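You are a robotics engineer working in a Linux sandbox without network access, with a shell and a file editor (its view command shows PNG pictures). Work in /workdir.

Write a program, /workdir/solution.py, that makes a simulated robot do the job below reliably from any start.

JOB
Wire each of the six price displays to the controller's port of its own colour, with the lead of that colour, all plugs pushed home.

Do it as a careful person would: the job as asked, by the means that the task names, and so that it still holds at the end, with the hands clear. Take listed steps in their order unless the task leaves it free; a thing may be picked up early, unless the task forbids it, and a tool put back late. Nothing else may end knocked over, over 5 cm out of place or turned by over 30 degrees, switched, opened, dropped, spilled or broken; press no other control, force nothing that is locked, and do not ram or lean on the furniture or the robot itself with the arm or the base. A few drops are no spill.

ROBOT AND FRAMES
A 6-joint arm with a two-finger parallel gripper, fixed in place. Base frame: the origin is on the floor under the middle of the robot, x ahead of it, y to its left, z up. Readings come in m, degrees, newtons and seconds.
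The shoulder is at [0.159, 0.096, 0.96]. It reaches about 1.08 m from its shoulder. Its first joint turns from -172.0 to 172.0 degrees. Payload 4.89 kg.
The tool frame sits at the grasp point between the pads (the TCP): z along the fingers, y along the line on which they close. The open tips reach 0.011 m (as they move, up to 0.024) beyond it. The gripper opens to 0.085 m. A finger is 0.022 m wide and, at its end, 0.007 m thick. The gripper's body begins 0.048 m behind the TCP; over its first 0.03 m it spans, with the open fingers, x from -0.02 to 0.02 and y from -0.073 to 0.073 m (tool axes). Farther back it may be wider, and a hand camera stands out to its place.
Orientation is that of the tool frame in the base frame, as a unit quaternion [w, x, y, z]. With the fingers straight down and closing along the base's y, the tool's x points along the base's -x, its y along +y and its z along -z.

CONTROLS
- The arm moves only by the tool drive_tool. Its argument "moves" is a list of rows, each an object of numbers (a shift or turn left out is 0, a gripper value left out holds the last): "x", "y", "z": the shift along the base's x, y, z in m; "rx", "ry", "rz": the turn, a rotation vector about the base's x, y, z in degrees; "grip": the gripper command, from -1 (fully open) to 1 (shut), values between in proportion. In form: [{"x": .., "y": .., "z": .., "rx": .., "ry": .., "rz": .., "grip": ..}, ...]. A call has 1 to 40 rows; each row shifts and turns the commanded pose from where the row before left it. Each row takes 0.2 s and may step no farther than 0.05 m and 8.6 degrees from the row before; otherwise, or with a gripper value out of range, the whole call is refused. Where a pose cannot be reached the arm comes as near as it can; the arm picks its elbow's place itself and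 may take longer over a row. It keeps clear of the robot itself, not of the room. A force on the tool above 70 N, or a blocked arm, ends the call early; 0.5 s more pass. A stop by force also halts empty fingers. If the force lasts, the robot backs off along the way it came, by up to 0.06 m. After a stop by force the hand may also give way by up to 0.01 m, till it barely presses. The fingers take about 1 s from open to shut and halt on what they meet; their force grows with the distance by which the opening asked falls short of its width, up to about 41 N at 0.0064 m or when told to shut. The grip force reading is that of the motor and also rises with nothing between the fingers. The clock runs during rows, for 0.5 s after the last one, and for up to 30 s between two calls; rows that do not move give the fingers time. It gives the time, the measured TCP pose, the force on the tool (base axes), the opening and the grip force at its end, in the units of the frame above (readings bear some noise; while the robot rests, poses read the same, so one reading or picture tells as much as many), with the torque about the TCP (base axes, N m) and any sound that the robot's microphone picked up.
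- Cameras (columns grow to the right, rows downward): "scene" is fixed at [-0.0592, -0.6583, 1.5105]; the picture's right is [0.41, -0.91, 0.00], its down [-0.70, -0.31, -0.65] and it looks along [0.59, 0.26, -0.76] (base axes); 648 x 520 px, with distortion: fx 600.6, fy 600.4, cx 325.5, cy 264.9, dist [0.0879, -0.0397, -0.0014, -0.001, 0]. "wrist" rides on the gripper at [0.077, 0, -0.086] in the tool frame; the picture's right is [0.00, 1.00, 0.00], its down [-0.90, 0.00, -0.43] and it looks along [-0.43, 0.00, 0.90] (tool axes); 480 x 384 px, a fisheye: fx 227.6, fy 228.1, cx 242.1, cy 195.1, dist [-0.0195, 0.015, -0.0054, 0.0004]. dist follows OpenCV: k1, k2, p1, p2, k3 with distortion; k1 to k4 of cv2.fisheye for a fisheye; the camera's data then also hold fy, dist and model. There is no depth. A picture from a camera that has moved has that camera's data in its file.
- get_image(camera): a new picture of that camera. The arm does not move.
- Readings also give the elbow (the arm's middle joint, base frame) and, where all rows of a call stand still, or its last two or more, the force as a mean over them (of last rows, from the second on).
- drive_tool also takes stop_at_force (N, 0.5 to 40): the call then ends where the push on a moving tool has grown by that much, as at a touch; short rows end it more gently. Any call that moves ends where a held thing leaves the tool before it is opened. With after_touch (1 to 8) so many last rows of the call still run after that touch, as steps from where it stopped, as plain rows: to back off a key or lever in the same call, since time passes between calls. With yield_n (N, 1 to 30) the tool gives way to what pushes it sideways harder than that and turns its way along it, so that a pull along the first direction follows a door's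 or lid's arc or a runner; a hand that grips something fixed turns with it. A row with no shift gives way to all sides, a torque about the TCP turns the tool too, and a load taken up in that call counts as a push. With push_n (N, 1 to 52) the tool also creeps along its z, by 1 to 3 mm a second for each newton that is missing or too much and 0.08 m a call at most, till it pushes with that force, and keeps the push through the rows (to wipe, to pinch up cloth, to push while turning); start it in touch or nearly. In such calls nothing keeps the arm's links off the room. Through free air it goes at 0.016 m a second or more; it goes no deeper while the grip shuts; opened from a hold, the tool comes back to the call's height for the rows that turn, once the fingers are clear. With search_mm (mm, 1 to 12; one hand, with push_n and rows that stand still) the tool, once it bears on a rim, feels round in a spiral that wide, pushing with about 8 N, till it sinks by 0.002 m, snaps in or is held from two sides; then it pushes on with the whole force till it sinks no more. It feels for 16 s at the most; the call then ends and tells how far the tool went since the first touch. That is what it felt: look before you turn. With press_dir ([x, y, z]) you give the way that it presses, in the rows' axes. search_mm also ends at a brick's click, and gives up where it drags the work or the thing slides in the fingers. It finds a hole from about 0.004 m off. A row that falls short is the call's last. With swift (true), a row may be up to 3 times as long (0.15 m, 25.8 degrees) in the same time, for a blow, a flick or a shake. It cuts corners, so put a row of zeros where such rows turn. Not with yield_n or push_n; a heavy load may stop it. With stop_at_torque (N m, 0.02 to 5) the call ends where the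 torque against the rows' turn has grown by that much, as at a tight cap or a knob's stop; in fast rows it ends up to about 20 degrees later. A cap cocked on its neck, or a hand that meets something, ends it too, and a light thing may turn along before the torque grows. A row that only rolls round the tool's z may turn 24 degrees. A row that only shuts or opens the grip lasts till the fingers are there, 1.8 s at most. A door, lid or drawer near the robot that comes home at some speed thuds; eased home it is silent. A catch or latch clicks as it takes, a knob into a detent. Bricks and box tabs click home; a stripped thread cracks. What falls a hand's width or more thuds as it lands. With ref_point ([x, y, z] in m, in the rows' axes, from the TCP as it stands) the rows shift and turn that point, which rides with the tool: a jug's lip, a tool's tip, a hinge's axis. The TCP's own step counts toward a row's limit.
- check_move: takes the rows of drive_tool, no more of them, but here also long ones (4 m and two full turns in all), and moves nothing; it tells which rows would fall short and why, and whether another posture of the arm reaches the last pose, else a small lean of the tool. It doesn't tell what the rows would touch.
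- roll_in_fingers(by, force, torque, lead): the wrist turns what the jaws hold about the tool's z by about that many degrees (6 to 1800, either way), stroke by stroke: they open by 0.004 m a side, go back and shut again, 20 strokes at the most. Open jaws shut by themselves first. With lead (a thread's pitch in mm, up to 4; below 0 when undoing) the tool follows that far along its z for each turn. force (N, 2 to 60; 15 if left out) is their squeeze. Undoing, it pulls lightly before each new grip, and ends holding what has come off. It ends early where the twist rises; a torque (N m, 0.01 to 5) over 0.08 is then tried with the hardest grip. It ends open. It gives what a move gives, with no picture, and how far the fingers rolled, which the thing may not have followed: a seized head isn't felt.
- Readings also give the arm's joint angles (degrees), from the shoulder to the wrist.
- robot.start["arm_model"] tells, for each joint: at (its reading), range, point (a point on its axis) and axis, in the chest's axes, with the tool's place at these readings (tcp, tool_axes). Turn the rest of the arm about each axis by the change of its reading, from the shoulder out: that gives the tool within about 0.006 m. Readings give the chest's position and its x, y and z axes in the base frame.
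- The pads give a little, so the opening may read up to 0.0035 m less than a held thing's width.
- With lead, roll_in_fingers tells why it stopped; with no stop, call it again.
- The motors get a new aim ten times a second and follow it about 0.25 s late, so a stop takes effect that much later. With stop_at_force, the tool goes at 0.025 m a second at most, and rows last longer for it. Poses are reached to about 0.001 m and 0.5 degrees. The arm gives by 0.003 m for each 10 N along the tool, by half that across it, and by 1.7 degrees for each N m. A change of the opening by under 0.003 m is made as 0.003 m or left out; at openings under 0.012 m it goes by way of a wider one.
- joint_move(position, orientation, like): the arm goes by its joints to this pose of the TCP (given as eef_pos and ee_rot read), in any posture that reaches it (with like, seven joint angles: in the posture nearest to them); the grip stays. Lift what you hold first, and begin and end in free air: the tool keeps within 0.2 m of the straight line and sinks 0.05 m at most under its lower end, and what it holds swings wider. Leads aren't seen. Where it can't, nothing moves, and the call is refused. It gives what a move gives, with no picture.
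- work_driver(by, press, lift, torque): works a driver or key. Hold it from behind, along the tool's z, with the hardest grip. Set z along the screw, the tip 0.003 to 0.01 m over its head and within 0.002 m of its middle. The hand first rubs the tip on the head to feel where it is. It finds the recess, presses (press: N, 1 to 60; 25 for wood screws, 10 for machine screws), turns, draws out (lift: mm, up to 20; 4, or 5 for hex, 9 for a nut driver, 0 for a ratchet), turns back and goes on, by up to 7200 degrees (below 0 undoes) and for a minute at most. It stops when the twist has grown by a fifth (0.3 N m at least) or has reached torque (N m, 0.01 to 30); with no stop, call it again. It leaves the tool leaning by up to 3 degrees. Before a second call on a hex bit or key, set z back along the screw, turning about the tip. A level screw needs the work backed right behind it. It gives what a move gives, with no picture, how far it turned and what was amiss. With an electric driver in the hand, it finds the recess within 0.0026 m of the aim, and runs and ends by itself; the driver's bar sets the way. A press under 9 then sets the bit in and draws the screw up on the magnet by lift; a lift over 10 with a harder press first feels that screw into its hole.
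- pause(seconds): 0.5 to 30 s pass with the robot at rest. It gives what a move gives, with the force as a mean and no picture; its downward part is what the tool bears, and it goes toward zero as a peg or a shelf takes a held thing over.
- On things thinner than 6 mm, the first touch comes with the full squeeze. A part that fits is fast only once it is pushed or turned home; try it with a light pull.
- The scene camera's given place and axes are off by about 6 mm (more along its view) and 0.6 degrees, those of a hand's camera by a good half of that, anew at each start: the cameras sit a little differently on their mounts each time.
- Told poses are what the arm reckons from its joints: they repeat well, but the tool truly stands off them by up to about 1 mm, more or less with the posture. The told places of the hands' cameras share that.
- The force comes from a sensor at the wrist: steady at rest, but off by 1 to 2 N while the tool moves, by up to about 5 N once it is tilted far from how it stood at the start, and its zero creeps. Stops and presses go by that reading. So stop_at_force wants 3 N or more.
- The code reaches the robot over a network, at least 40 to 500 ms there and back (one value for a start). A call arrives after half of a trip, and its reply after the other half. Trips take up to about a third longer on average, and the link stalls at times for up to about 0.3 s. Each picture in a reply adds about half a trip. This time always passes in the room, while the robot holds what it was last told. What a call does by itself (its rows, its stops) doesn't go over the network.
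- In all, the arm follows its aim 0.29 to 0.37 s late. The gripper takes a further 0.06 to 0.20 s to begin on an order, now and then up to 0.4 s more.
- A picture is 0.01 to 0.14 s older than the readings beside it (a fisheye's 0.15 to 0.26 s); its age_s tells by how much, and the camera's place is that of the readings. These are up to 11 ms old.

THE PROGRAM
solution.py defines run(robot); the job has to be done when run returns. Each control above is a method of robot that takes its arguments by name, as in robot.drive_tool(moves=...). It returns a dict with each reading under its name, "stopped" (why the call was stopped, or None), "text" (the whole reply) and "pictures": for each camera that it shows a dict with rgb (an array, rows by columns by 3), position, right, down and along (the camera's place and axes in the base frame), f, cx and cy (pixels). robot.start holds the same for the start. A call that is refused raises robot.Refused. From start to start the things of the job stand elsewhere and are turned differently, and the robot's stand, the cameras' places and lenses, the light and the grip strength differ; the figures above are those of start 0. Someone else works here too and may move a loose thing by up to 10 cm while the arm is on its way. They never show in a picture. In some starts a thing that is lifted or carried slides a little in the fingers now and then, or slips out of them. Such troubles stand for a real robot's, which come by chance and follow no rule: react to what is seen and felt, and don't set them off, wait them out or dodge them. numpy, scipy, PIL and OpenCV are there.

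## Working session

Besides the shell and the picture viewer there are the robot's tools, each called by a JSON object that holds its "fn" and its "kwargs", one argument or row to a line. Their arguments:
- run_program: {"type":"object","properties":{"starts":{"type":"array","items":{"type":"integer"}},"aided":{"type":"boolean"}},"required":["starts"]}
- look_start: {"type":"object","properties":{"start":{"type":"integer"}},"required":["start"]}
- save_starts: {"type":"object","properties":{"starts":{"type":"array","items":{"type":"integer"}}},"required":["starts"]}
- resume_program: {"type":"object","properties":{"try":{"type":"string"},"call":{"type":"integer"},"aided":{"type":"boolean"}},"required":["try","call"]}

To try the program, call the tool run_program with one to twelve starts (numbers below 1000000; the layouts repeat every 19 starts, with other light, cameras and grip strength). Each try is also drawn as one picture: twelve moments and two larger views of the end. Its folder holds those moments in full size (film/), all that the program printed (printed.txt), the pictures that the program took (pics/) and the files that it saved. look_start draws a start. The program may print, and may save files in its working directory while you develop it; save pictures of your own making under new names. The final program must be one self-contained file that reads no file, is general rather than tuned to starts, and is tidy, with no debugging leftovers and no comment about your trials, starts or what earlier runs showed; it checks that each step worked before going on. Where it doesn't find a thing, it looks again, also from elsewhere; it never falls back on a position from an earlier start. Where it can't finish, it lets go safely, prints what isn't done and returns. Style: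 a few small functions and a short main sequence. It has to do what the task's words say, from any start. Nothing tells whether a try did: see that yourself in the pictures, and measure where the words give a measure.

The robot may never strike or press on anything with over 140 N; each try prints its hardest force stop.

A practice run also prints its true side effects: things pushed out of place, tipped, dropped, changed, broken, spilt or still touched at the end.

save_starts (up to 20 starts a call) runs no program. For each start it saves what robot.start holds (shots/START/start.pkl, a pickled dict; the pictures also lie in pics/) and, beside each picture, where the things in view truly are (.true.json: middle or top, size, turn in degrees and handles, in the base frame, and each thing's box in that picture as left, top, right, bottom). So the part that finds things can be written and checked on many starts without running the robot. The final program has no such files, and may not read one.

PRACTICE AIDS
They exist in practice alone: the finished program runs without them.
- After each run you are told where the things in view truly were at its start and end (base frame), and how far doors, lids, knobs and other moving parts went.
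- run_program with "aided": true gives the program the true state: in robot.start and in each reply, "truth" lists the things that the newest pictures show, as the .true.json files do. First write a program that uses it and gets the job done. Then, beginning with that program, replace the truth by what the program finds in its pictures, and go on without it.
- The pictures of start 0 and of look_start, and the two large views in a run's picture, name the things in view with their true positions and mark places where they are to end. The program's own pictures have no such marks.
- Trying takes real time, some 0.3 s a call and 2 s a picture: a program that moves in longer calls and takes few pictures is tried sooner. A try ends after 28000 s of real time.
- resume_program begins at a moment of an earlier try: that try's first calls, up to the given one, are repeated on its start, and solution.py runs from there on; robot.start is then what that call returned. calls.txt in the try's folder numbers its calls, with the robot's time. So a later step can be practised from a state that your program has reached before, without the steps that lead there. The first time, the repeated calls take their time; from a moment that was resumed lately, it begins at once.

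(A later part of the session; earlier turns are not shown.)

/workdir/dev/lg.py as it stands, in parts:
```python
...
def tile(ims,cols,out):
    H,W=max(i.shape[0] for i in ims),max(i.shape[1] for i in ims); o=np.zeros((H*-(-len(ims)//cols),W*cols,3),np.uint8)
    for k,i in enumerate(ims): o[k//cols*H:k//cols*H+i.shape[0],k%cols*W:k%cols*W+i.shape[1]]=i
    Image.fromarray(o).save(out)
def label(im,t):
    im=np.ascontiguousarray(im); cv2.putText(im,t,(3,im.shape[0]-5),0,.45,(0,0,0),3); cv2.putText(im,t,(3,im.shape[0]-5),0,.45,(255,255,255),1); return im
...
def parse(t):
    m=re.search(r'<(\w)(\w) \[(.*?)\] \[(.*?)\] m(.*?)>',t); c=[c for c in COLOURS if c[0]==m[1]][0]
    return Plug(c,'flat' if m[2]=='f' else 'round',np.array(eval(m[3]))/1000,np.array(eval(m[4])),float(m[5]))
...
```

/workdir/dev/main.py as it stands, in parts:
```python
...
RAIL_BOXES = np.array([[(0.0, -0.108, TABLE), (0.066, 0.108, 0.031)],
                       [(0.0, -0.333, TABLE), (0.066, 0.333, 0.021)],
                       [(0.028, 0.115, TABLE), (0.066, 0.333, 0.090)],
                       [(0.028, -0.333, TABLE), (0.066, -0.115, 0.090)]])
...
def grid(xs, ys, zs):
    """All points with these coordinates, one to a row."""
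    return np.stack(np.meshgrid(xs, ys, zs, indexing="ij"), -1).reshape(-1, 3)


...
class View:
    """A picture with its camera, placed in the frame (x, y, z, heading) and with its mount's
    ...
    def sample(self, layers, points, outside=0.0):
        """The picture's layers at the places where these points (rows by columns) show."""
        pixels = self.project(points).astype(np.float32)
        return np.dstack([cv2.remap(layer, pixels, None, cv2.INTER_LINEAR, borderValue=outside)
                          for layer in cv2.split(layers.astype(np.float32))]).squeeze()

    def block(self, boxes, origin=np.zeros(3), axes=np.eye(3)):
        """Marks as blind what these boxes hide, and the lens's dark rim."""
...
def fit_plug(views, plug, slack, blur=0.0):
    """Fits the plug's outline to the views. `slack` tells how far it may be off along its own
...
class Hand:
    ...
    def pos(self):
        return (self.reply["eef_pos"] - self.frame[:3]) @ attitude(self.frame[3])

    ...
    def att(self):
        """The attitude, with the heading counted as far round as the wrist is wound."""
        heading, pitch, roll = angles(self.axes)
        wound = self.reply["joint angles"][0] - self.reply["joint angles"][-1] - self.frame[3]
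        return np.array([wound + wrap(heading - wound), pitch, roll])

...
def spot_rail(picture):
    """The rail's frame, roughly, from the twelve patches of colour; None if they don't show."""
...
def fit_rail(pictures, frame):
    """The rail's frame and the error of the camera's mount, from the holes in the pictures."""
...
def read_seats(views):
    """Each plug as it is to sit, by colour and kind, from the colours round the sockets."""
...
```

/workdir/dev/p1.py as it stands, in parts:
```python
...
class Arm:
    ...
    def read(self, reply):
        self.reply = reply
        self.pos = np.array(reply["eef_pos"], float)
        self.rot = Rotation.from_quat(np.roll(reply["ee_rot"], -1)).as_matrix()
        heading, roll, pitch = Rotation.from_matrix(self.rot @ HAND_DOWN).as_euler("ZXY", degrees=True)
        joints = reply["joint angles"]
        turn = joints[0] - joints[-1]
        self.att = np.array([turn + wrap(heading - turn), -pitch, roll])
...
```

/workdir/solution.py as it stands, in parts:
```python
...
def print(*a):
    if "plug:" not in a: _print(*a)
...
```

```bash
cd /workdir; python3 dev/brief.py 028; cat runs/028_*/printed.txt; for d in runs/028_*; do echo $d $(grep -B14 'WIRED' $d/log.txt | tail -15 | grep fit_plug | sed -E 's/.*<(..) \[([-0-9.]+), [-0-9.]+, [-0-9.]+\] \[([-0-9.]+),.*/\1:\2\/\3/'); done
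```

```text
== 028_start210  pf pr br bf rf rr of or
444 yf(-127,-26,16) m.20 TOW(-170,-39)>(-250,-39) stop g2.8 yf yr gf gr
696 inspect  n=12
end 705|1149
== 028_start215  br bf rf rr yf yr pf pr gf gr or of
659 inspect  n=12
end 668|1202
== 028_start216  br bf rf rr
240 yf(-95,-84,24) m.05 stop !came down on something
265 yf(-96,-85,25) m.09 !by it doesn't lie free
285 yf(-96,-85,25) m.08 TOW(-183,-92)>(-283,-92) stop g2.4
326 or(-45,280,-0) m.07 TOW(-100,282)>(-169,294) g2.7
363 or(-112,288,7) m.03 g11.1 h(1,0.3,-5) S+ P stop
409 of(-49,324,-5) m.03 g15.9 h(5,0.0,-4) S P P P P P P P h(-0,0.8,-29) S+ P stop yr yf pf pr gf
761 gr(-141,-256,-60) m.04 g11.7 h(2,-0.2,-5) S+ P stop
812 inspect  n=12
end 821|1630
== 028_start217  yf yr pf pr bf
284 br(-57,-29,50) m.03 g11.5 C@307[-93.8,-141.1,49.7]2.1 !its cord is caught
328 br(-105,-134,4) m.20 !by it doesn't lie free
348 br(-104,-134,6) m.22 TOW(-150,-212)>(-184,-273) stop g2.4
386 br(-156,-177,-131) m.25 TOW(-103,-134)>(-84,-26) g1.9 C@408[-89.4,-55.2,3.6]3.7 br
484 inspect pf-0.1/-0.7 n=6 g16.1 P
513 inspect  n=6 gr
576 gf(-64,-301,-50) m.06 TOW(-86,-274)>(-118,-235) g2.9 gf rf rr of
826 or(-74,238,55) m.06 TOW(-122,174)>(-186,97) g1.6 or
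920 inspect pf-0.1/-2.7 n=12 g16.1 P
950 inspect  n=12
end 959|1453
== 028_start219  rf
81 rr(-96,156,73) m.04 g11.2 h(2,0.7,-5) S+ P stop stop C@120[-12.5,293.8,22.1]3.6
139 inspect  n=2 yf yr gf gr pr
403 pf(-41,-174,8) m.05 TOW(-85,-183)>(-144,-193) g2.7 pf of or
595 br(-84,61,-34) m.58
605 br(-84,61,-34) m.58 TOW(-230,163)>(-269,195) g2.4 br
702 bf(-45,106,41) m.06 TOW(-113,34)>(-170,-35) stop g1.7 C@717[-128.2,15.4,3.8]2.8 stop C@727[-137.8,10.2,69.7]2.3
745 inspect of-0.8/5.2 n=11 stop !came down on something
771 inspect of-0.7/4.8 n=11 g16 P
801 inspect  n=11
809 bf(-91,61,51) m.03 g16 h(2,0.8,-5) S P P P+ P
867 inspect  n=12
end 876|1315
== 028_start221  br bf
139 or(-95,260,-9) m.04 g11.6 h(0,-0.4,-5) S+ P stop of rf rr yf
399 yr(-110,-89,-43) m.19 stop g1.6 !t hold it by its sides stop
425 yr(-104,-84,-45) m.17 g11.2 stop stop C@435[-108.1,-80.7,-1.5]7.5 !its cord is caught
453 yr(-92,-78,-46) m.06 TOW(-120,-49)>(-146,-19) stop g2.8
487 yr(-117,-49,-47) m.05 g11.6 h(1,-0.6,-5) S+ P stop pf
590 pr(-122,-192,22) m.07 TOW(-154,-204)>(-258,-242) stop !came down on something
614 pr(-117,-199,19) m.03 TOW(-150,-210)>(-290,-210) stop !came down on something
637 pr(-114,-205,14) m.02 g11.2 h(2,-0.2,-6) S+ P stop stop C@672[-13.0,-297.4,24.4]0.7
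691 inspect  n=10
699 gf(-132,-325,-104) m.04 g16 h(3,-0.7,-18) S P P P P P P P+ P stop gr
822 inspect  n=12
end 831|1293
== 028_start222  br bf or of rr
286 rf(-27,224,-29) m.07 TOW(-68,242)>(-171,279) g2.9 C@306[-127.7,262.8,3.3]2.8 C@313[-132.0,264.0,13.7]2.7
332 inspect  n=5
340 rf(-83,265,-0) m.16 stop !came down on something
365 rf(-80,266,-2) m.09 stop !came down on something
389 rf(-78,265,-4) m.09 TOW(-138,263)>(-218,263) stop g2.3 rf
485 yf(-131,-53,-4) m.04 TOW(-166,-50)>(-227,-16) stop g2.9 yf
574 yr(-140,-66,-49) m.15 g1.6 !t hold it by its sides stop
599 yr(-134,-61,-49) m.23 !by it doesn't lie free
618 yr(-134,-61,-49) m.22 TOW(-156,-35)>(-188,4) g2.9 yr pf pr gf gr
915 inspect  n=12
end 924|1467
== 028_start223 
30 pf(-142,-158,18) m.21 !by it doesn't lie free
50 pf(-142,-158,19) m.19 !by it doesn't lie free
70 pf(-143,-157,19) m.22 TOW(-186,-170)>(-266,-170) stop g3.2 br bf or of rf rr yf
473 yr(-114,-48,-38) m.05 g11.6 h(1,-0.1,-5) S+ P stop C@514[-12.2,150.7,19.2]0.9
534 inspect  n=8
542 gf(-130,-264,-3) m.14 TOW(-190,-262)>(-289,-245) stop g2.8 gf gr pf
742 pr(-168,-182,22) m.04 TOW(-211,-189)>(-270,-199) g3.2 pr
835 inspect  n=12
end 844|1410
== 028_start225  br bf or of rf rr yf yr pf
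499 pr(-85,-204,-24) m1.00
509 pr(-86,-205,-26) m1.00 TOW(-210,-80)>(-186,58) g2.5 pr gf gr
730 inspect  n=12
end 739|1136
== 028_start226  yf yr pf pr gf gr br bf
453 or(-139,270,-0) m.05 g11.6 h(1,0.7,-5) S+ P stop of rf
609 rr(-86,122,-29) m.04 !by it doesn't lie free
628 rr(-86,122,-30) m.03 !by it doesn't lie free
648 rr(-86,122,-29) m.03 TOW(-227,123)>(-227,-27) stop g2.4 rr
755 inspect  n=12
end 764|1206
== 028_start227  br bf rf rr
242 of(-52,172,-11) m.04 g16 C@265[-96.3,83.3,46.9]2.3 !its cord is caught C@267[-96.7,83.1,47.1]2.2
287 of(-88,80,-26) m.05 g16 C@306[-112.2,43.8,48.5]6.4 !its cord is caught C@309[-112.5,43.5,49.0]3.2 stop
329 or(-69,126,8) m.04 g11.6 h(1,0.5,-5) S+ P stop
377 of(-94,48,-69) m.05 TOW(-109,90)>(-98,150) g2.8
418 inspect rf-0.7/1.0 n=5 g16 P
448 inspect  n=5 of
509 inspect  n=6 yf yr pf pr gf gr
828 inspect  n=12
end 837|1497
runs/028_start210 pf:-13.2/-0.2 pr:-13.4/-0.3 br:-13.6/-0.3 bf:-13.1/0.2 rf:-13.3/0.3 rr:-13.6/1.0 of:-13.3/-0.7 or:-13.9/-0.3 yf:-13.3/-0.7 yr:-13.8/0.4 gf:-13.1/-1.1 gr:-14.0/-0.1
runs/028_start215 br:-13.2/-0.1 bf:-13.3/0.9 rf:-13.4/-0.0 rr:-14.0/0.4 yf:-13.8/-0.4 yr:-13.9/0.4 pf:-13.4/-0.1 pr:-13.8/-1.5 gf:-13.2/-0.7 gr:-13.5/-0.0 or:-13.7/-0.2 of:-13.5/-0.2
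runs/028_start216 br:-13.7/0.0 bf:-13.3/0.6 rf:-13.2/-0.2 rr:-13.2/0.8 or:-13.6/0.7 of:-13.4/0.1 yr:-13.8/-0.6 yf:-13.5/-0.8 pf:-13.4/0.5 pr:-13.4/-0.5 gf:-13.0/-0.6 gr:-13.7/0.5
runs/028_start217 yf:-13.2/-0.2 yr:-13.7/-0.1 pf:-13.3/-3.6 pr:-14.2/-2.6 bf:-13.2/1.4 br:-13.7/0.2 gr:-13.7/-0.9 gf:-12.8/-0.1 rf:-13.2/-0.1 rr:-13.7/0.5 of:-13.2/0.1 or:-13.6/-0.1
runs/028_start219 rf:-13.6/-2.8 rr:-13.8/1.1 yf:-13.3/-1.3 yr:-14.1/0.1 gf:-13.1/-0.4 gr:-13.8/0.3 pr:-14.0/-0.2 pf:-13.5/1.7 of:-13.6/-0.1 or:-14.0/1.7 br:-13.5/0.0 bf:-13.5/0.5
runs/028_start221 br:-13.1/0.0 bf:-13.2/0.7 or:-13.8/1.2 of:-13.5/-0.3 rf:-13.1/0.1 rr:-13.6/0.4 yf:-13.6/-1.0 yr:-14.0/0.8 pf:-13.2/0.0 pr:-13.4/-0.3 gf:-13.0/-0.8 gr:-13.8/-0.6
runs/028_start222 br:-14.1/-1.3 bf:-13.1/1.3 or:-13.4/0.4 of:-13.3/-0.1 rr:-13.8/1.8 rf:-13.2/0.1 yf:-13.0/0.2 yr:-13.3/0.8 pf:-13.0/-0.2 pr:-14.1/-0.3 gf:-12.8/-0.2 gr:-13.7/-0.3
runs/028_start223 br:-13.0/-0.3 bf:-13.1/0.3 or:-13.6/0.5 of:-13.3/-0.6 rf:-13.1/0.8 rr:-13.5/1.4 yf:-13.4/-0.5 yr:-13.6/-0.3 gf:-13.0/-0.6 gr:-14.0/-0.7 pf:-13.4/0.0 pr:-13.3/0.0
runs/028_start225 br:-13.5/-0.3 bf:-12.7/0.7 or:-13.7/0.2 of:-12.9/-0.8 rf:-12.7/-0.5 rr:-13.4/0.3 yf:-13.1/-0.8 yr:-13.8/-0.3 pf:-12.9/-0.6 pr:-14.0/-0.5 gf:-12.6/-1.1 gr:-13.7/-0.3
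runs/028_start226 yf:-13.4/-0.5 yr:-13.7/-0.1 pf:-13.3/0.2 pr:-13.8/-0.0 gf:-12.7/-0.7 gr:-13.5/-0.4 br:-13.5/0.4 bf:-13.2/0.7 or:-13.9/0.1 of:-13.4/-0.0 rf:-13.2/-0.1 rr:-13.9/0.8
runs/028_start227 br:-13.4/-0.5 bf:-13.4/0.5 rf:-13.2/0.5 rr:-14.0/2.5 or:-13.7/-0.6 of:-13.7/0.3 yf:-13.7/-1.1 yr:-13.7/0.2 pf:-13.4/0.2 pr:-13.5/0.1 gf:-13.0/-0.6 gr:-14.1/0.1
```

View /workdir/runs/028_start216/film.png

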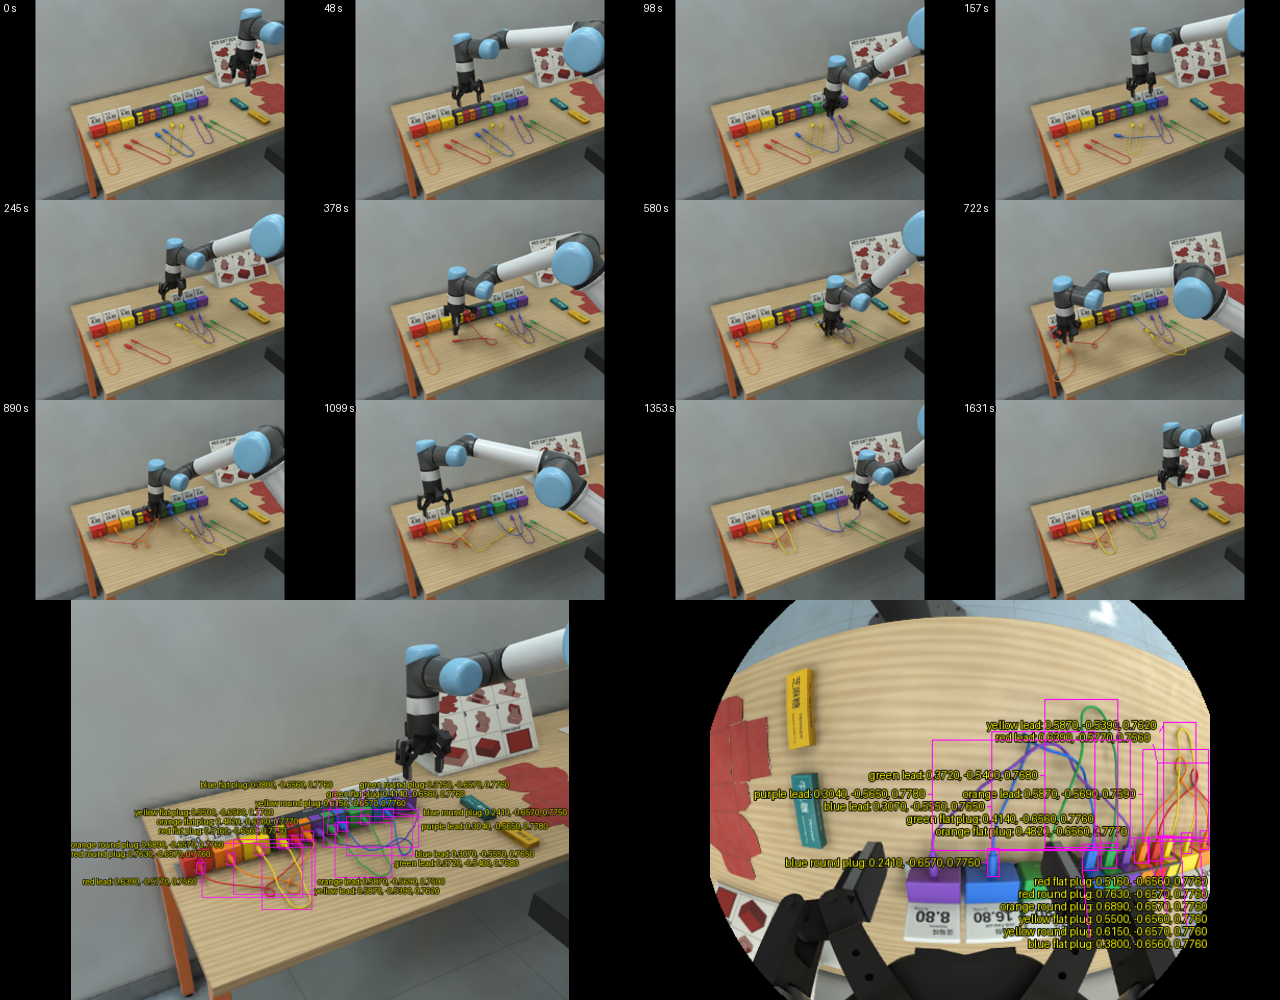

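```bash
cd /workdir; cp dev/main.py solution.py; python3 -c "import ast,sys; ast.parse(open('solution.py').read()); import solution; print('ok')"; rm -rf __pycache__; grep -n -i -E "open\(|pickle|truth|imwrite|\.save|debug|start [0-9]|trial" solution.py; tail -15 solution.py
```

```text
ok
662:        trials = best[rng.integers(len(best), size=len(steps))] + steps[:, :4]
663:        trials[:, :3] += steps[:, 4:] * (trials[:, :3] - view.pos)
664:        frames = np.r_[best, trials]
    return check_sockets(hand)


def run(robot):
    hand, proud = Hand(robot), []
    try:
        hand.grip(OPEN)
        seats = measure_rail(hand)
        proud = wire_all(hand, seats)
        hand.travel(np.array([-0.1, 0, 0.22]), np.zeros(3))
    except (Trouble, robot.Refused) as trouble:
        print("Stopped:", trouble)
    for name in product(COLOURS, WIDTH):
        if name not in hand.wired or name in proud:
            print("Not done: the", *name, "plug isn't home in its socket")
```

{"fn": "run_program", "kwargs": {
  "starts": [4001,4002,4003,4004,4005,4006,4007,4008,4009,4010]
}}

```text
start 4001: the program ran to its end; ended at 1597 s after 1019 calls; force stops 0; side effects: none; picture: runs/029_start4001/film.png
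truly, at the start (base frame, m): red lead middle [0.339, -0.389, 0.742]; red flat plug middle [0.393, -0.498, 0.745], turned -164.0 degrees; red round plug middle [0.35, -0.51, 0.746], turned -164.0 degrees; orange lead middle [0.474, -0.357, 0.742]; orange flat plug middle [0.558, -0.445, 0.745], turned -146.0 degrees; orange round plug middle [0.521, -0.469, 0.746], turned -146.0 degrees; yellow lead middle [0.17, -0.65, 0.742]; yellow flat plug middle [0.288, -0.672, 0.745], turned -110.0 degrees; yellow round plug middle [0.273, -0.714, 0.746], turned -112.0 degrees; green lead middle [0.034, -0.728, 0.742]; green flat plug middle [0.125, -0.808, 0.745], turned -142.0 degrees; green round plug middle [0.091, -0.835, 0.746], turned -142.0 degrees; blue lead middle [0.245, -0.555, 0.742]; blue flat plug middle [0.36, -0.594, 0.745], turned -120.0 degrees; blue round plug middle [0.338, -0.633, 0.746], turned -120.0 degrees; purple lead middle [0.116, -0.663, 0.744]
truly, at the end (base frame, m): red lead middle [0.429, -0.513, 0.756]; red flat plug middle [0.405, -0.665, 0.775], turned -135.0 degrees; red round plug middle [0.58, -0.491, 0.776], turned -135.0 degrees; orange lead middle [0.396, -0.549, 0.756]; orange flat plug middle [0.381, -0.689, 0.776], turned -136.0 degrees; orange round plug middle [0.527, -0.543, 0.776], turned -134.0 degrees; yellow lead middle [0.406, -0.535, 0.765]; yellow flat plug middle [0.429, -0.641, 0.776], turned -135.0 degrees; yellow round plug middle [0.475, -0.595, 0.776], turned 44.0 degrees; green lead middle [0.217, -0.688, 0.758]; green flat plug middle [0.333, -0.737, 0.776], turned -135.0 degrees; green round plug middle [0.263, -0.807, 0.776], turned -135.0 degrees; blue lead middle [0.18, -0.73, 0.755]; blue flat plug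 middle [0.308, -0.761, 0.775], turned -135.0 degrees; blue round plug middle [0.21, -0.86, 0.776], turned -135.0 degrees; purple lead middle [0.206, -0.739, 0.756]
yellow flat plug: the fingers don't hold it by its sides
yellow round plug: its cord is caught
yellow flat plug: from close by it doesn't lie free
yellow flat plug: the fingers don't hold it by its sides
yellow flat plug: the fingers came down on something
orange round plug: it sits badly in the fingers

start 4002: the program ran to its end; ended at 1412 s after 808 calls; force stops 0; side effects: none; picture: runs/029_start4002/film.png
truly, at the start (base frame, m): red lead middle [0.57, -0.5, 0.742]; red flat plug middle [0.603, -0.617, 0.745], turned -175.0 degrees; red round plug middle [0.559, -0.621, 0.746], turned -175.0 degrees; orange lead middle [0.716, -0.461, 0.742]; orange flat plug middle [0.719, -0.582, 0.745], turned 171.0 degrees; orange round plug middle [0.675, -0.575, 0.746], turned 171.0 degrees; yellow lead middle [0.296, -0.443, 0.742]; yellow flat plug middle [0.356, -0.548, 0.745], turned -160.0 degrees; yellow round plug middle [0.315, -0.563, 0.746], turned -160.0 degrees; green lead middle [0.198, -0.4, 0.744]; green flat plug middle [0.178, -0.52, 0.746], turned 155.0 degrees; green round plug middle [0.136, -0.504, 0.746], turned 167.0 degrees; blue lead middle [0.399, -0.474, 0.742]; blue flat plug middle [0.477, -0.567, 0.745], turned -150.0 degrees; blue round plug middle [0.439, -0.589, 0.746], turned -150.0 degrees; purple lead middle [0.222, -0.426, 0.743]
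truly, at the end (base frame, m): red lead middle [0.586, -0.574, 0.76]; red flat plug middle [0.466, -0.656, 0.776], turned 180.0 degrees; red round plug middle [0.713, -0.657, 0.776], turned -180.0 degrees; orange lead middle [0.543, -0.577, 0.762]; orange flat plug middle [0.432, -0.656, 0.776], turned 179.0 degrees; orange round plug middle [0.639, -0.657, 0.776], turned -179.0 degrees; yellow lead middle [0.55, -0.548, 0.76]; yellow flat plug middle [0.5, -0.656, 0.776], turned 180.0 degrees; yellow round plug middle [0.565, -0.657, 0.776], turned 180.0 degrees; green lead middle [0.288, -0.557, 0.77]; green flat plug middle [0.364, -0.656, 0.777], turned 180.0 degrees; green round plug middle [0.265, -0.657, 0.776], turned -180.0 degrees; blue lead middle [0.253, -0.554, 0.754]; blue flat plug middle [0.33, -0.656, 0.776], turned 179.0 degrees; blue round plug middle [0.191, -0.657, 0.776], turned -180.0 degrees; purple lead middle [0.256, -0.565, 0.759]
yellow round plug: the fingers don't hold it by its sides
yellow round plug: the fingers don't hold it by its sides

start 4003: the program ran to its end; ended at 1470 s after 783 calls; force stops 0; side effects: none; picture: runs/029_start4003/film.png
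truly, at the start (base frame, m): red lead middle [0.57, -0.411, 0.742]; red flat plug middle [0.621, -0.521, 0.745], turned -166.0 degrees; red round plug middle [0.578, -0.532, 0.746], turned -166.0 degrees; orange lead middle [0.655, -0.37, 0.742]; orange flat plug middle [0.722, -0.471, 0.745], turned -157.0 degrees; orange round plug middle [0.681, -0.489, 0.746], turned -157.0 degrees; yellow lead middle [0.367, -0.324, 0.742]; yellow flat plug middle [0.387, -0.443, 0.746], turned 179.0 degrees; yellow round plug middle [0.343, -0.443, 0.746], turned 179.0 degrees; green lead middle [0.152, -0.334, 0.742]; green flat plug middle [0.138, -0.455, 0.745], turned 163.0 degrees; green round plug middle [0.096, -0.442, 0.746], turned 163.0 degrees; blue lead middle [0.412, -0.396, 0.742]; blue flat plug middle [0.434, -0.496, 0.745], turned -150.0 degrees; blue round plug middle [0.396, -0.518, 0.746], turned -150.0 degrees; purple lead middle [0.267, -0.395, 0.742]
truly, at the end (base frame, m): red lead middle [0.579, -0.484, 0.766]; red flat plug middle [0.466, -0.556, 0.776], turned 180.0 degrees; red round plug middle [0.713, -0.557, 0.776], turned -179.0 degrees; orange lead middle [0.543, -0.468, 0.765]; orange flat plug middle [0.432, -0.556, 0.776], turned 180.0 degrees; orange round plug middle [0.639, -0.557, 0.776], turned -180.0 degrees; yellow lead middle [0.538, -0.445, 0.766]; yellow flat plug middle [0.5, -0.556, 0.776], turned -180.0 degrees; yellow round plug middle [0.565, -0.557, 0.776], turned 180.0 degrees; green lead middle [0.317, -0.44, 0.758]; green flat plug middle [0.364, -0.557, 0.776], turned -180.0 degrees; green round plug middle [0.265, -0.557, 0.776], turned 180.0 degrees; blue lead middle [0.286, -0.452, 0.754]; blue flat plug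 middle [0.33, -0.556, 0.776], turned -180.0 degrees; blue round plug middle [0.191, -0.556, 0.775], turned 179.0 degrees; purple lead middle [0.258, -0.465, 0.758]
yellow round plug: the fingers don't hold it by its sides
yellow round plug: from close by it doesn't lie free

start 4004: the program ran to its end; ended at 1304 s after 792 calls; force stops 0; side effects: none; picture: runs/029_start4004/film.png
truly, at the start (base frame, m): red lead middle [0.591, -0.45, 0.742]; red flat plug middle [0.638, -0.562, 0.745], turned -167.0 degrees; red round plug middle [0.596, -0.572, 0.746], turned -167.0 degrees; orange lead middle [0.73, -0.381, 0.742]; orange flat plug middle [0.782, -0.49, 0.745], turned -165.0 degrees; orange round plug middle [0.74, -0.502, 0.746], turned -165.0 degrees; yellow lead middle [0.49, -0.406, 0.744]; yellow flat plug middle [0.458, -0.524, 0.745], turned 153.0 degrees; yellow round plug middle [0.42, -0.502, 0.746], turned 154.0 degrees; green lead middle [0.187, -0.375, 0.742]; green flat plug middle [0.203, -0.49, 0.745], turned 180.0 degrees; green round plug middle [0.186, -0.497, 0.746], turned -175.0 degrees; blue lead middle [0.529, -0.44, 0.742]; blue flat plug middle [0.552, -0.558, 0.745], turned -176.0 degrees; blue round plug middle [0.51, -0.559, 0.746], turned 173.0 degrees; purple lead middle [0.262, -0.367, 0.742]
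truly, at the end (base frame, m): red lead middle [0.639, -0.526, 0.757]; red flat plug middle [0.516, -0.606, 0.776], turned 180.0 degrees; red round plug middle [0.763, -0.607, 0.776], turned 180.0 degrees; orange lead middle [0.582, -0.52, 0.768]; orange flat plug middle [0.482, -0.606, 0.776], turned 180.0 degrees; orange round plug middle [0.689, -0.607, 0.776], turned -180.0 degrees; yellow lead middle [0.604, -0.501, 0.756]; yellow flat plug middle [0.55, -0.606, 0.776], turned 179.0 degrees; yellow round plug middle [0.615, -0.607, 0.776], turned -180.0 degrees; green lead middle [0.368, -0.49, 0.759]; green flat plug middle [0.414, -0.606, 0.776], turned 180.0 degrees; green round plug middle [0.315, -0.607, 0.776], turned 180.0 degrees; blue lead middle [0.316, -0.493, 0.755]; blue flat plug middle [0.38, -0.606, 0.776], turned -180.0 degrees; blue round plug middle [0.241, -0.607, 0.776], turned 180.0 degrees; purple lead middle [0.309, -0.514, 0.76]
purple flat plug: from close by it doesn't lie free
purple round plug: the fingers came down on something

start 4005: the program ran to its end; ended at 1780 s after 1183 calls; force stops 0; side effects: none; picture: runs/029_start4005/film.png
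truly, at the start (base frame, m): red lead middle [0.595, -0.402, 0.743]; red flat plug middle [0.673, -0.493, 0.746], turned -150.0 degrees; red round plug middle [0.636, -0.516, 0.746], turned -154.0 degrees; orange lead middle [0.716, -0.433, 0.742]; orange flat plug middle [0.793, -0.526, 0.745], turned -145.0 degrees; orange round plug middle [0.754, -0.548, 0.746], turned -156.0 degrees; yellow lead middle [0.423, -0.417, 0.742]; yellow flat plug middle [0.451, -0.535, 0.745], turned -177.0 degrees; yellow round plug middle [0.407, -0.538, 0.746], turned -177.0 degrees; green lead middle [0.215, -0.402, 0.742]; green flat plug middle [0.206, -0.523, 0.745], turned 165.0 degrees; green round plug middle [0.163, -0.512, 0.746], turned 165.0 degrees; blue lead middle [0.598, -0.453, 0.743]; blue flat plug middle [0.609, -0.578, 0.745], turned 167.0 degrees; blue round plug middle [0.562, -0.562, 0.746], turned -174.0 degrees; purple lead middle [0.326, -0.389, 0.742]
truly, at the end (base frame, m): red lead middle [0.6, -0.545, 0.761]; red flat plug middle [0.515, -0.606, 0.776], turned -178.0 degrees; red round plug middle [0.762, -0.607, 0.776], turned -178.0 degrees; orange lead middle [0.584, -0.523, 0.764]; orange flat plug middle [0.482, -0.606, 0.776], turned 180.0 degrees; orange round plug middle [0.689, -0.607, 0.776], turned -180.0 degrees; yellow lead middle [0.598, -0.499, 0.755]; yellow flat plug middle [0.55, -0.607, 0.776], turned 180.0 degrees; yellow round plug middle [0.615, -0.607, 0.776], turned -180.0 degrees; green lead middle [0.419, -0.542, 0.758]; green flat plug middle [0.414, -0.607, 0.776], turned -180.0 degrees; green round plug middle [0.315, -0.607, 0.776], turned 179.0 degrees; blue lead middle [0.38, -0.549, 0.765]; blue flat plug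 middle [0.38, -0.607, 0.776], turned 180.0 degrees; blue round plug middle [0.241, -0.607, 0.776], turned 179.0 degrees; purple lead middle [0.308, -0.517, 0.754]
blue round plug: its cord is caught
blue round plug: the fingers don't hold it by its sides

start 4006: the program ran to its end; ended at 1329 s after 811 calls; force stops 0; side effects: none; picture: runs/029_start4006/film.png
truly, at the start (base frame, m): red lead middle [0.523, -0.38, 0.742]; red flat plug middle [0.527, -0.501, 0.745], turned 172.0 degrees; red round plug middle [0.484, -0.494, 0.746], turned 172.0 degrees; orange lead middle [0.675, -0.381, 0.742]; orange flat plug middle [0.625, -0.491, 0.745], turned 145.0 degrees; orange round plug middle [0.589, -0.466, 0.746], turned 145.0 degrees; yellow lead middle [0.335, -0.356, 0.742]; yellow flat plug middle [0.333, -0.477, 0.745], turned 169.0 degrees; yellow round plug middle [0.29, -0.469, 0.746], turned 169.0 degrees; green lead middle [0.137, -0.323, 0.742]; green flat plug middle [0.123, -0.443, 0.745], turned 163.0 degrees; green round plug middle [0.081, -0.431, 0.746], turned 163.0 degrees; blue lead middle [0.457, -0.348, 0.742]; blue flat plug middle [0.444, -0.468, 0.745], turned 163.0 degrees; blue round plug middle [0.402, -0.456, 0.746], turned 163.0 degrees; purple lead middle [0.202, -0.374, 0.742]
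truly, at the end (base frame, m): red lead middle [0.536, -0.473, 0.76]; red flat plug middle [0.416, -0.556, 0.776], turned 180.0 degrees; red round plug middle [0.663, -0.557, 0.776], turned -180.0 degrees; orange lead middle [0.493, -0.476, 0.761]; orange flat plug middle [0.382, -0.556, 0.776], turned 180.0 degrees; orange round plug middle [0.589, -0.557, 0.776], turned -179.0 degrees; yellow lead middle [0.5, -0.448, 0.759]; yellow flat plug middle [0.45, -0.556, 0.776], turned 180.0 degrees; yellow round plug middle [0.515, -0.557, 0.776], turned 180.0 degrees; green lead middle [0.324, -0.503, 0.762]; green flat plug middle [0.314, -0.556, 0.777], turned -180.0 degrees; green round plug middle [0.215, -0.557, 0.776], turned 179.0 degrees; blue lead middle [0.209, -0.45, 0.753]; blue flat plug middle [0.28, -0.556, 0.776], turned -180.0 degrees; blue round plug middle [0.141, -0.556, 0.775], turned -180.0 degrees; purple lead middle [0.209, -0.464, 0.757]
green flat plug: its cord is caught

start 4007: the program ran to its end; ended at 1313 s after 748 calls; force stops 0; side effects: none; picture: runs/029_start4007/film.png
truly, at the start (base frame, m): red lead middle [0.669, -0.444, 0.742]; red flat plug middle [0.635, -0.56, 0.745], turned 154.0 degrees; red round plug middle [0.596, -0.541, 0.746], turned 154.0 degrees; orange lead middle [0.756, -0.361, 0.742]; orange flat plug middle [0.779, -0.48, 0.745], turned -179.0 degrees; orange round plug middle [0.735, -0.481, 0.746], turned -179.0 degrees; yellow lead middle [0.363, -0.427, 0.742]; yellow flat plug middle [0.412, -0.535, 0.745], turned -161.0 degrees; yellow round plug middle [0.371, -0.55, 0.746], turned -161.0 degrees; green lead middle [0.134, -0.363, 0.742]; green flat plug middle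 [0.217, -0.451, 0.745], turned -147.0 degrees; green round plug middle [0.18, -0.475, 0.746], turned -147.0 degrees; blue lead middle [0.48, -0.433, 0.742]; blue flat plug middle [0.544, -0.535, 0.745], turned -159.0 degrees; blue round plug middle [0.503, -0.552, 0.746], turned -159.0 degrees; purple lead middle [0.293, -0.361, 0.742]
truly, at the end (base frame, m): red lead middle [0.636, -0.511, 0.771]; red flat plug middle [0.516, -0.606, 0.776], turned 180.0 degrees; red round plug middle [0.763, -0.607, 0.776], turned 1.0 degrees; orange lead middle [0.576, -0.521, 0.767]; orange flat plug middle [0.482, -0.606, 0.776], turned -180.0 degrees; orange round plug middle [0.689, -0.607, 0.776], turned -179.0 degrees; yellow lead middle [0.592, -0.497, 0.756]; yellow flat plug middle [0.55, -0.606, 0.776], turned 180.0 degrees; yellow round plug middle [0.615, -0.607, 0.776], turned -180.0 degrees; green lead middle [0.363, -0.49, 0.757]; green flat plug middle [0.414, -0.606, 0.776], turned -180.0 degrees; green round plug middle [0.315, -0.607, 0.776], turned 180.0 degrees; blue lead middle [0.31, -0.493, 0.758]; blue flat plug middle [0.38, -0.606, 0.776], turned 180.0 degrees; blue round plug middle [0.241, -0.607, 0.776], turned 180.0 degrees; purple lead middle [0.309, -0.515, 0.757]
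red round plug: from close by it doesn't lie free
red round plug: from close by it doesn't lie free

start 4008: the program ran to its end; ended at 1514 s after 913 calls; force stops 0; side effects: none; picture: runs/029_start4008/film.png
truly, at the start (base frame, m): red lead middle [0.702, -0.382, 0.743]; red flat plug middle [0.667, -0.499, 0.745], turned 153.0 degrees; red round plug middle [0.622, -0.474, 0.746], turned 150.0 degrees; orange lead middle [0.634, -0.45, 0.742]; orange flat plug middle [0.637, -0.57, 0.745], turned 169.0 degrees; orange round plug middle [0.593, -0.565, 0.746], turned 172.0 degrees; yellow lead middle [0.437, -0.389, 0.742]; yellow flat plug middle [0.437, -0.51, 0.745], turned 170.0 degrees; yellow round plug middle [0.393, -0.502, 0.746], turned 170.0 degrees; green lead middle [0.185, -0.331, 0.742]; green flat plug middle [0.232, -0.443, 0.745], turned -168.0 degrees; green round plug middle [0.189, -0.452, 0.746], turned -168.0 degrees; blue lead middle [0.56, -0.411, 0.742]; blue flat plug middle [0.519, -0.525, 0.745], turned 147.0 degrees; blue round plug middle [0.482, -0.501, 0.746], turned 147.0 degrees; purple lead middle [0.366, -0.452, 0.742]
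truly, at the end (base frame, m): red lead middle [0.608, -0.524, 0.758]; red flat plug middle [0.516, -0.607, 0.776], turned -180.0 degrees; red round plug middle [0.762, -0.606, 0.776], turned -178.0 degrees; orange lead middle [0.588, -0.519, 0.756]; orange flat plug middle [0.482, -0.606, 0.776], turned 180.0 degrees; orange round plug middle [0.689, -0.607, 0.776], turned -180.0 degrees; yellow lead middle [0.612, -0.504, 0.758]; yellow flat plug middle [0.55, -0.606, 0.776], turned 180.0 degrees; yellow round plug middle [0.615, -0.607, 0.776], turned 180.0 degrees; green lead middle [0.367, -0.49, 0.758]; green flat plug middle [0.414, -0.606, 0.776], turned -180.0 degrees; green round plug middle [0.315, -0.607, 0.777], turned 180.0 degrees; blue lead middle [0.311, -0.493, 0.755]; blue flat plug middle [0.38, -0.606, 0.776], turned 180.0 degrees; blue round plug middle [0.241, -0.607, 0.776], turned 180.0 degrees; purple lead middle [0.306, -0.514, 0.76]
orange flat plug: its cord is caught
orange flat plug: its cord is caught
yellow round plug: its cord is caught

start 4009: the program ran to its end; ended at 1848 s after 1273 calls; force stops 0; side effects: none; picture: runs/029_start4009/film.png
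truly, at the start (base frame, m): red lead middle [0.707, -0.385, 0.744]; red flat plug middle [0.663, -0.496, 0.746], turned 148.0 degrees; red round plug middle [0.624, -0.474, 0.746], turned 148.0 degrees; orange lead middle [0.705, -0.457, 0.743]; orange flat plug middle [0.746, -0.57, 0.745], turned -172.0 degrees; orange round plug middle [0.703, -0.579, 0.746], turned -169.0 degrees; yellow lead middle [0.551, -0.41, 0.743]; yellow flat plug middle [0.504, -0.52, 0.745], turned 153.0 degrees; yellow round plug middle [0.469, -0.499, 0.746], turned 145.0 degrees; green lead middle [0.182, -0.381, 0.742]; green flat plug middle [0.264, -0.47, 0.745], turned -148.0 degrees; green round plug middle [0.227, -0.493, 0.746], turned -148.0 degrees; blue lead middle [0.618, -0.45, 0.743]; blue flat plug middle [0.651, -0.567, 0.745], turned -173.0 degrees; blue round plug middle [0.609, -0.57, 0.746], turned 179.0 degrees; purple lead middle [0.44, -0.437, 0.742]
truly, at the end (base frame, m): red lead middle [0.667, -0.534, 0.77]; red flat plug middle [0.566, -0.606, 0.776], turned -180.0 degrees; red round plug middle [0.813, -0.607, 0.776], turned 0.0 degrees; orange lead middle [0.622, -0.535, 0.766]; orange flat plug middle [0.532, -0.606, 0.776], turned 180.0 degrees; orange round plug middle [0.739, -0.607, 0.776], turned 0.0 degrees; yellow lead middle [0.644, -0.495, 0.764]; yellow flat plug middle [0.6, -0.606, 0.776], turned 180.0 degrees; yellow round plug middle [0.665, -0.607, 0.777], turned 180.0 degrees; green lead middle [0.417, -0.49, 0.758]; green flat plug middle [0.464, -0.606, 0.776], turned -180.0 degrees; green round plug middle [0.365, -0.607, 0.776], turned -180.0 degrees; blue lead middle [0.383, -0.497, 0.757]; blue flat plug middle [0.43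, -0.606, 0.777], turned -180.0 degrees; blue round plug middle [0.291, -0.607, 0.776], turned 180.0 degrees; purple lead middle [0.354, -0.516, 0.757]
blue round plug: its cord is caught
blue flat plug: from close by it doesn't lie free
blue flat plug: from close by it doesn't lie free
orange flat plug: its cord is caught
yellow round plug: its cord is caught
yellow round plug: its cord is caught

start 4010: the program ran to its end; ended at 1124 s after 697 calls; force stops 0; side effects: none; picture: runs/029_start4010/film.png
truly, at the start (base frame, m): red lead middle [0.639, -0.415, 0.743]; red flat plug middle [0.682, -0.529, 0.745], turned -169.0 degrees; red round plug middle [0.638, -0.537, 0.746], turned -169.0 degrees; orange lead middle [0.619, -0.301, 0.74]; orange flat plug middle [0.631, -0.421, 0.745], turned 176.0 degrees; orange round plug middle [0.587, -0.418, 0.746], turned 175.0 degrees; yellow lead middle [0.401, -0.379, 0.742]; yellow flat plug middle [0.468, -0.479, 0.745], turned -156.0 degrees; yellow round plug middle [0.428, -0.497, 0.746], turned -156.0 degrees; green lead middle [0.2, -0.354, 0.742]; green flat plug middle [0.232, -0.471, 0.745], turned -175.0 degrees; green round plug middle [0.189, -0.475, 0.746], turned -175.0 degrees; blue lead middle [0.5, -0.43, 0.742]; blue flat plug middle [0.539, -0.544, 0.745], turned -172.0 degrees; blue round plug middle [0.495, -0.551, 0.746], turned -172.0 degrees; purple lead middle [0.322, -0.43, 0.742]
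truly, at the end (base frame, m): red lead middle [0.644, -0.516, 0.759]; red flat plug middle [0.516, -0.606, 0.776], turned 180.0 degrees; red round plug middle [0.763, -0.607, 0.776], turned 0.0 degrees; orange lead middle [0.584, -0.516, 0.76]; orange flat plug middle [0.482, -0.606, 0.776], turned 180.0 degrees; orange round plug middle [0.689, -0.607, 0.776], turned 180.0 degrees; yellow lead middle [0.601, -0.499, 0.759]; yellow flat plug middle [0.55, -0.606, 0.776], turned 180.0 degrees; yellow round plug middle [0.615, -0.607, 0.776], turned 180.0 degrees; green lead middle [0.368, -0.49, 0.758]; green flat plug middle [0.414, -0.606, 0.776], turned -180.0 degrees; green round plug middle [0.315, -0.607, 0.776], turned 180.0 degrees; blue lead middle [0.313, -0.493, 0.757]; blue flat plug middle [0.38, -0.606, 0.776], turned -180.0 degrees; blue round plug middle [0.241, -0.607, 0.776], turned 180.0 degrees; purple lead middle [0.309, -0.515, 0.758]
```

```bash
cd /workdir; ls runs/029_start4001/pics | tail -14; ls runs/029_start4001/pics | wc -l; tail -5 runs/029_start4001/calls.txt; cmp solution.py runs/029_start4001/solution.py && echo same
```

```text
961_wrist.json
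961_wrist.png
983_wrist.json
983_wrist.png
985_wrist.json
985_wrist.png
987_wrist.json
987_wrist.png
989_wrist.json
989_wrist.png
991_wrist.json
991_wrist.png
993_wrist.json
993_wrist.png
294
1015 1592.6 s drive_tool
1016 1592.7 s get_image
1017 1594.3 s drive_tool
1018 1594.4 s get_image
1019 1597.4 s drive_tool
same
```

```bash
cd /workdir; cat > dev/fin.py <<'E'
import sys,glob,json,os,re; sys.path.insert(0,'dev')
from lg import *
def pics(d):
    fs=sorted(glob.glob(d+'/pics/*_wrist.png'),key=lambda f:int(os.path.basename(f).split('_')[0]))
    return fs
def load(f):
    j=json.load(open(f[:-4]+'.json')); j={k:(np.array(v) if isinstance(v,list) else v) for k,v in j.items()}
    j['rgb']=np.array(Image.open(f).convert('RGB')); return j
rows=[]
for d in sorted(glob.glob(f'runs/{sys.argv[1]}_*')):
    fs=pics(d); first=[load(f) for f in fs[:12]]
    rough=next(fr for fr in (spot_rail(p) for p in first[1:3]) if fr is not None)
    frame,mount=fit_rail(first[2:11],rough)
    seats=read_seats([View(p,frame,mount) for p in first[2:11]])
    views=[View(load(f),frame,mount) for f in fs[-6:]]
    for v in views: v.block(RAIL_BOXES)
    out=[]
    for s in seats.values():
        near=sorted(views,key=lambda v:abs(v.pos[1]-s.pos[1]))[:2]
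        p=fit_plug(near,s,(0.003,0.001,0,5,0,0),blur=0.6); out.append(f'{p.colour[0]}{p.kind[0]}:{p.pos[0]*1000:.1f}/{p.att[0]:.0f}')
    print(d[5:],' '.join(out))
    xs,ys=np.arange(.02,-.05,-.0005),np.arange(.33,-.33,-.0005); G=grid(xs,ys,[0.0]).reshape(len(xs),len(ys),3)
    k=np.array([abs(G[...,1]-v.pos[1]) for v in views]).argmin(0); im=np.zeros(G.shape,np.uint8)
    for i,v in enumerate(views): im[k==i]=v.sample(v.picture['rgb'],G)[k==i]
    rows.append(label(im,d[9:]))
tile(rows,1,'v/a.png')
E
python3 dev/fin.py 029
```

```text
029_start4001 rr:-13.4/0 or:-13.4/0 yr:-13.6/0 gr:-14.0/0 br:-13.0/-1 pr:-13.7/-3 yf:-13.3/-0 rf:-13.4/1 of:-13.3/-1 pf:-13.7/1 gf:-13.2/-1 bf:-13.6/1
029_start4002 rr:-13.7/0 or:-13.8/0 yr:-13.6/-0 gr:-13.8/-0 br:-13.5/0 pr:-13.7/-1 yf:-13.4/0 rf:-13.4/0 of:-13.6/-0 pf:-13.6/0 gf:-13.2/-1 bf:-13.4/-1
029_start4003 rr:-13.9/1 or:-13.7/-0 yr:-13.7/-0 gr:-13.6/-0 br:-13.9/-1 pr:-13.6/-0 yf:-13.4/-1 rf:-13.3/-0 of:-13.5/-0 pf:-13.0/-1 gf:-13.0/-1 bf:-13.1/0
029_start4004 rr:-13.4/-0 or:-13.2/-0 yr:-13.7/-1 gr:-13.8/-0 br:-13.7/0 pr:-13.7/-0 yf:-13.3/-1 rf:-13.0/1 of:-13.1/-1 pf:-13.0/0 gf:-12.8/-1 bf:-13.2/1
029_start4005 rr:-13.9/2 or:-14.1/0 yr:-13.9/-1 gr:-14.1/-0 br:-13.2/-0 pr:-13.9/-0 yf:-13.5/-1 rf:-13.4/2 of:-13.4/0 pf:-13.4/0 gf:-13.2/-1 bf:-13.4/1
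029_start4006 rr:-13.8/0 or:-13.3/0 yr:-13.6/-0 gr:-14.1/-1 br:-14.0/0 pr:-14.1/-4 yf:-13.0/-1 rf:-13.1/0 of:-13.2/-1 pf:-13.4/-0 gf:-13.1/0 bf:-13.4/-0
029_start4007 rr:-13.5/0 or:-13.6/1 yr:-13.7/-0 gr:-13.6/-0 br:-13.9/0 pr:-13.8/-0 yf:-13.5/-1 rf:-13.5/0 of:-13.6/-0 pf:-13.6/0 gf:-13.2/-1 bf:-13.4/1
029_start4008 rr:-13.7/3 or:-13.2/-0 yr:-13.5/0 gr:-13.6/-1 br:-13.5/-1 pr:-13.5/-0 yf:-13.3/-1 rf:-13.1/0 of:-13.4/-0 pf:-13.2/-1 gf:-12.8/-1 bf:-12.9/0
029_start4009 rr:-13.3/-0 or:-13.8/0 yr:-13.6/-1 gr:-13.8/-0 br:-13.4/-0 pr:-13.8/-1 yf:-13.3/-0 rf:-13.4/-1 of:-13.5/0 pf:-13.1/-0 gf:-13.0/-1 bf:-13.4/0
029_start4010 rr:-13.4/-0 or:-13.7/-1 yr:-13.7/-0 gr:-13.4/-1 br:-13.4/-0 pr:-13.5/-0 yf:-13.6/-1 rf:-13.1/0 of:-13.6/0 pf:-13.2/0 gf:-13.1/-1 bf:-13.2/0
```

View /workdir/v/a.png

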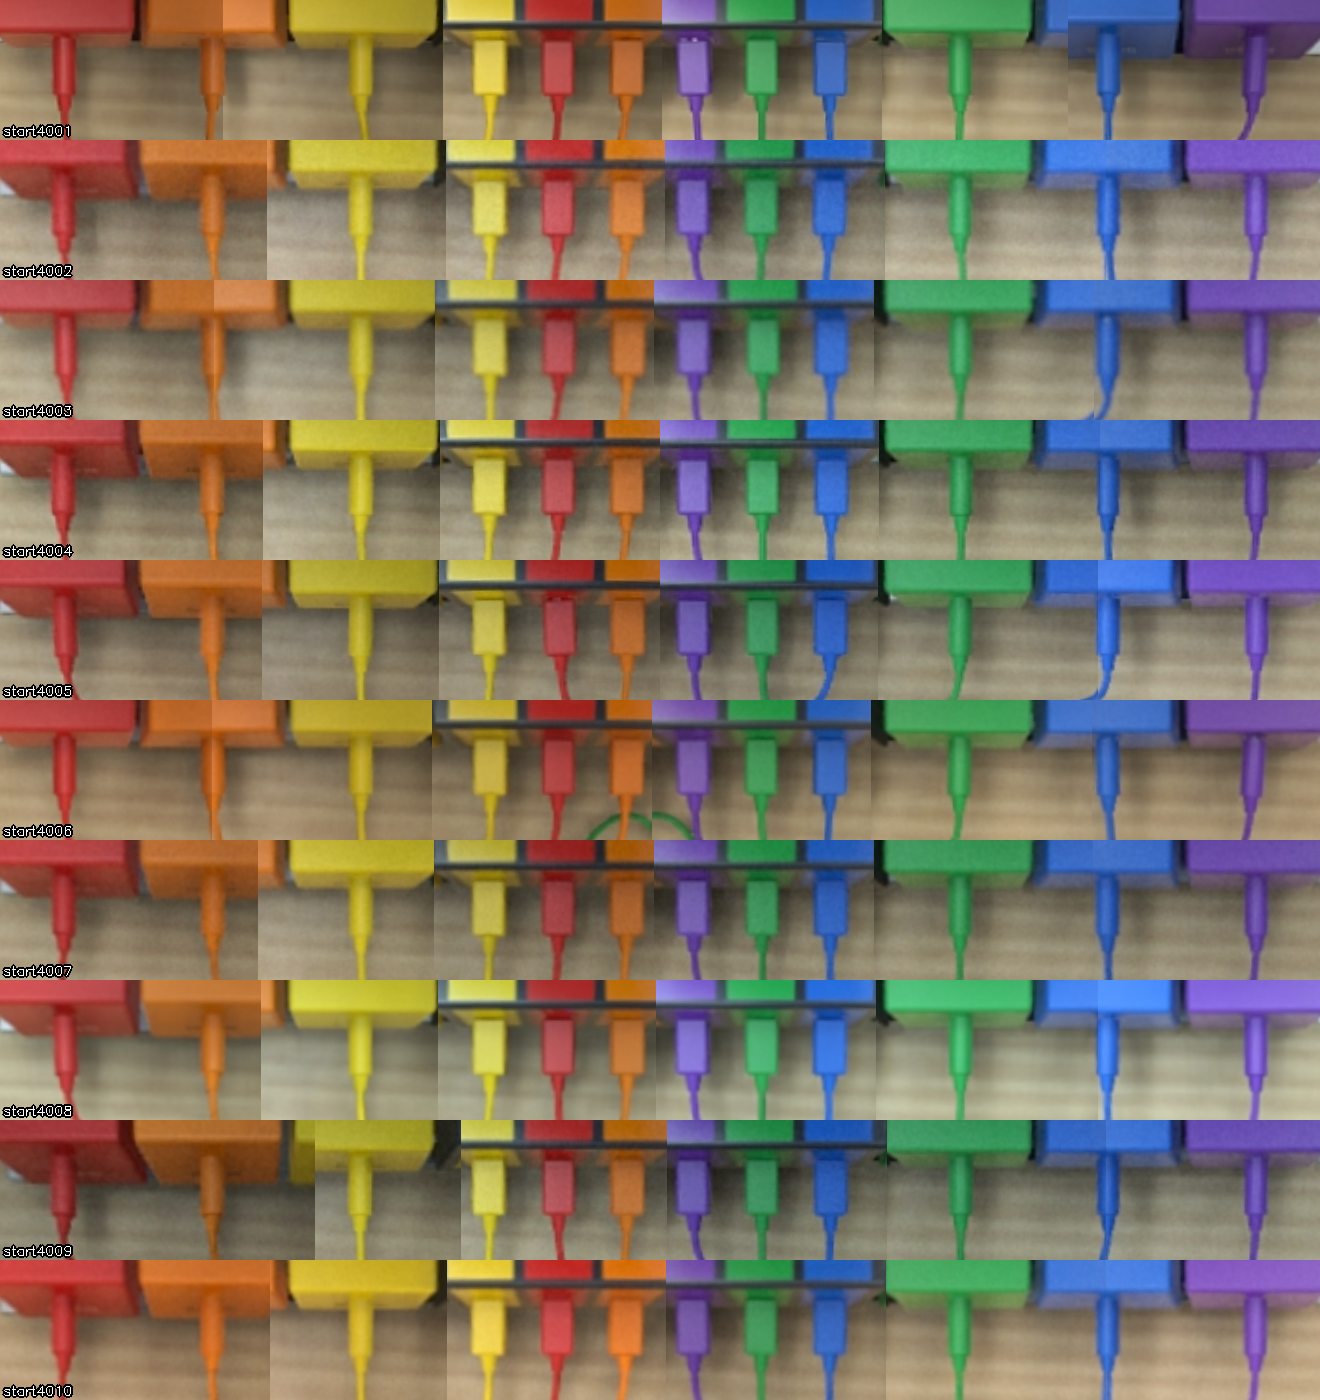

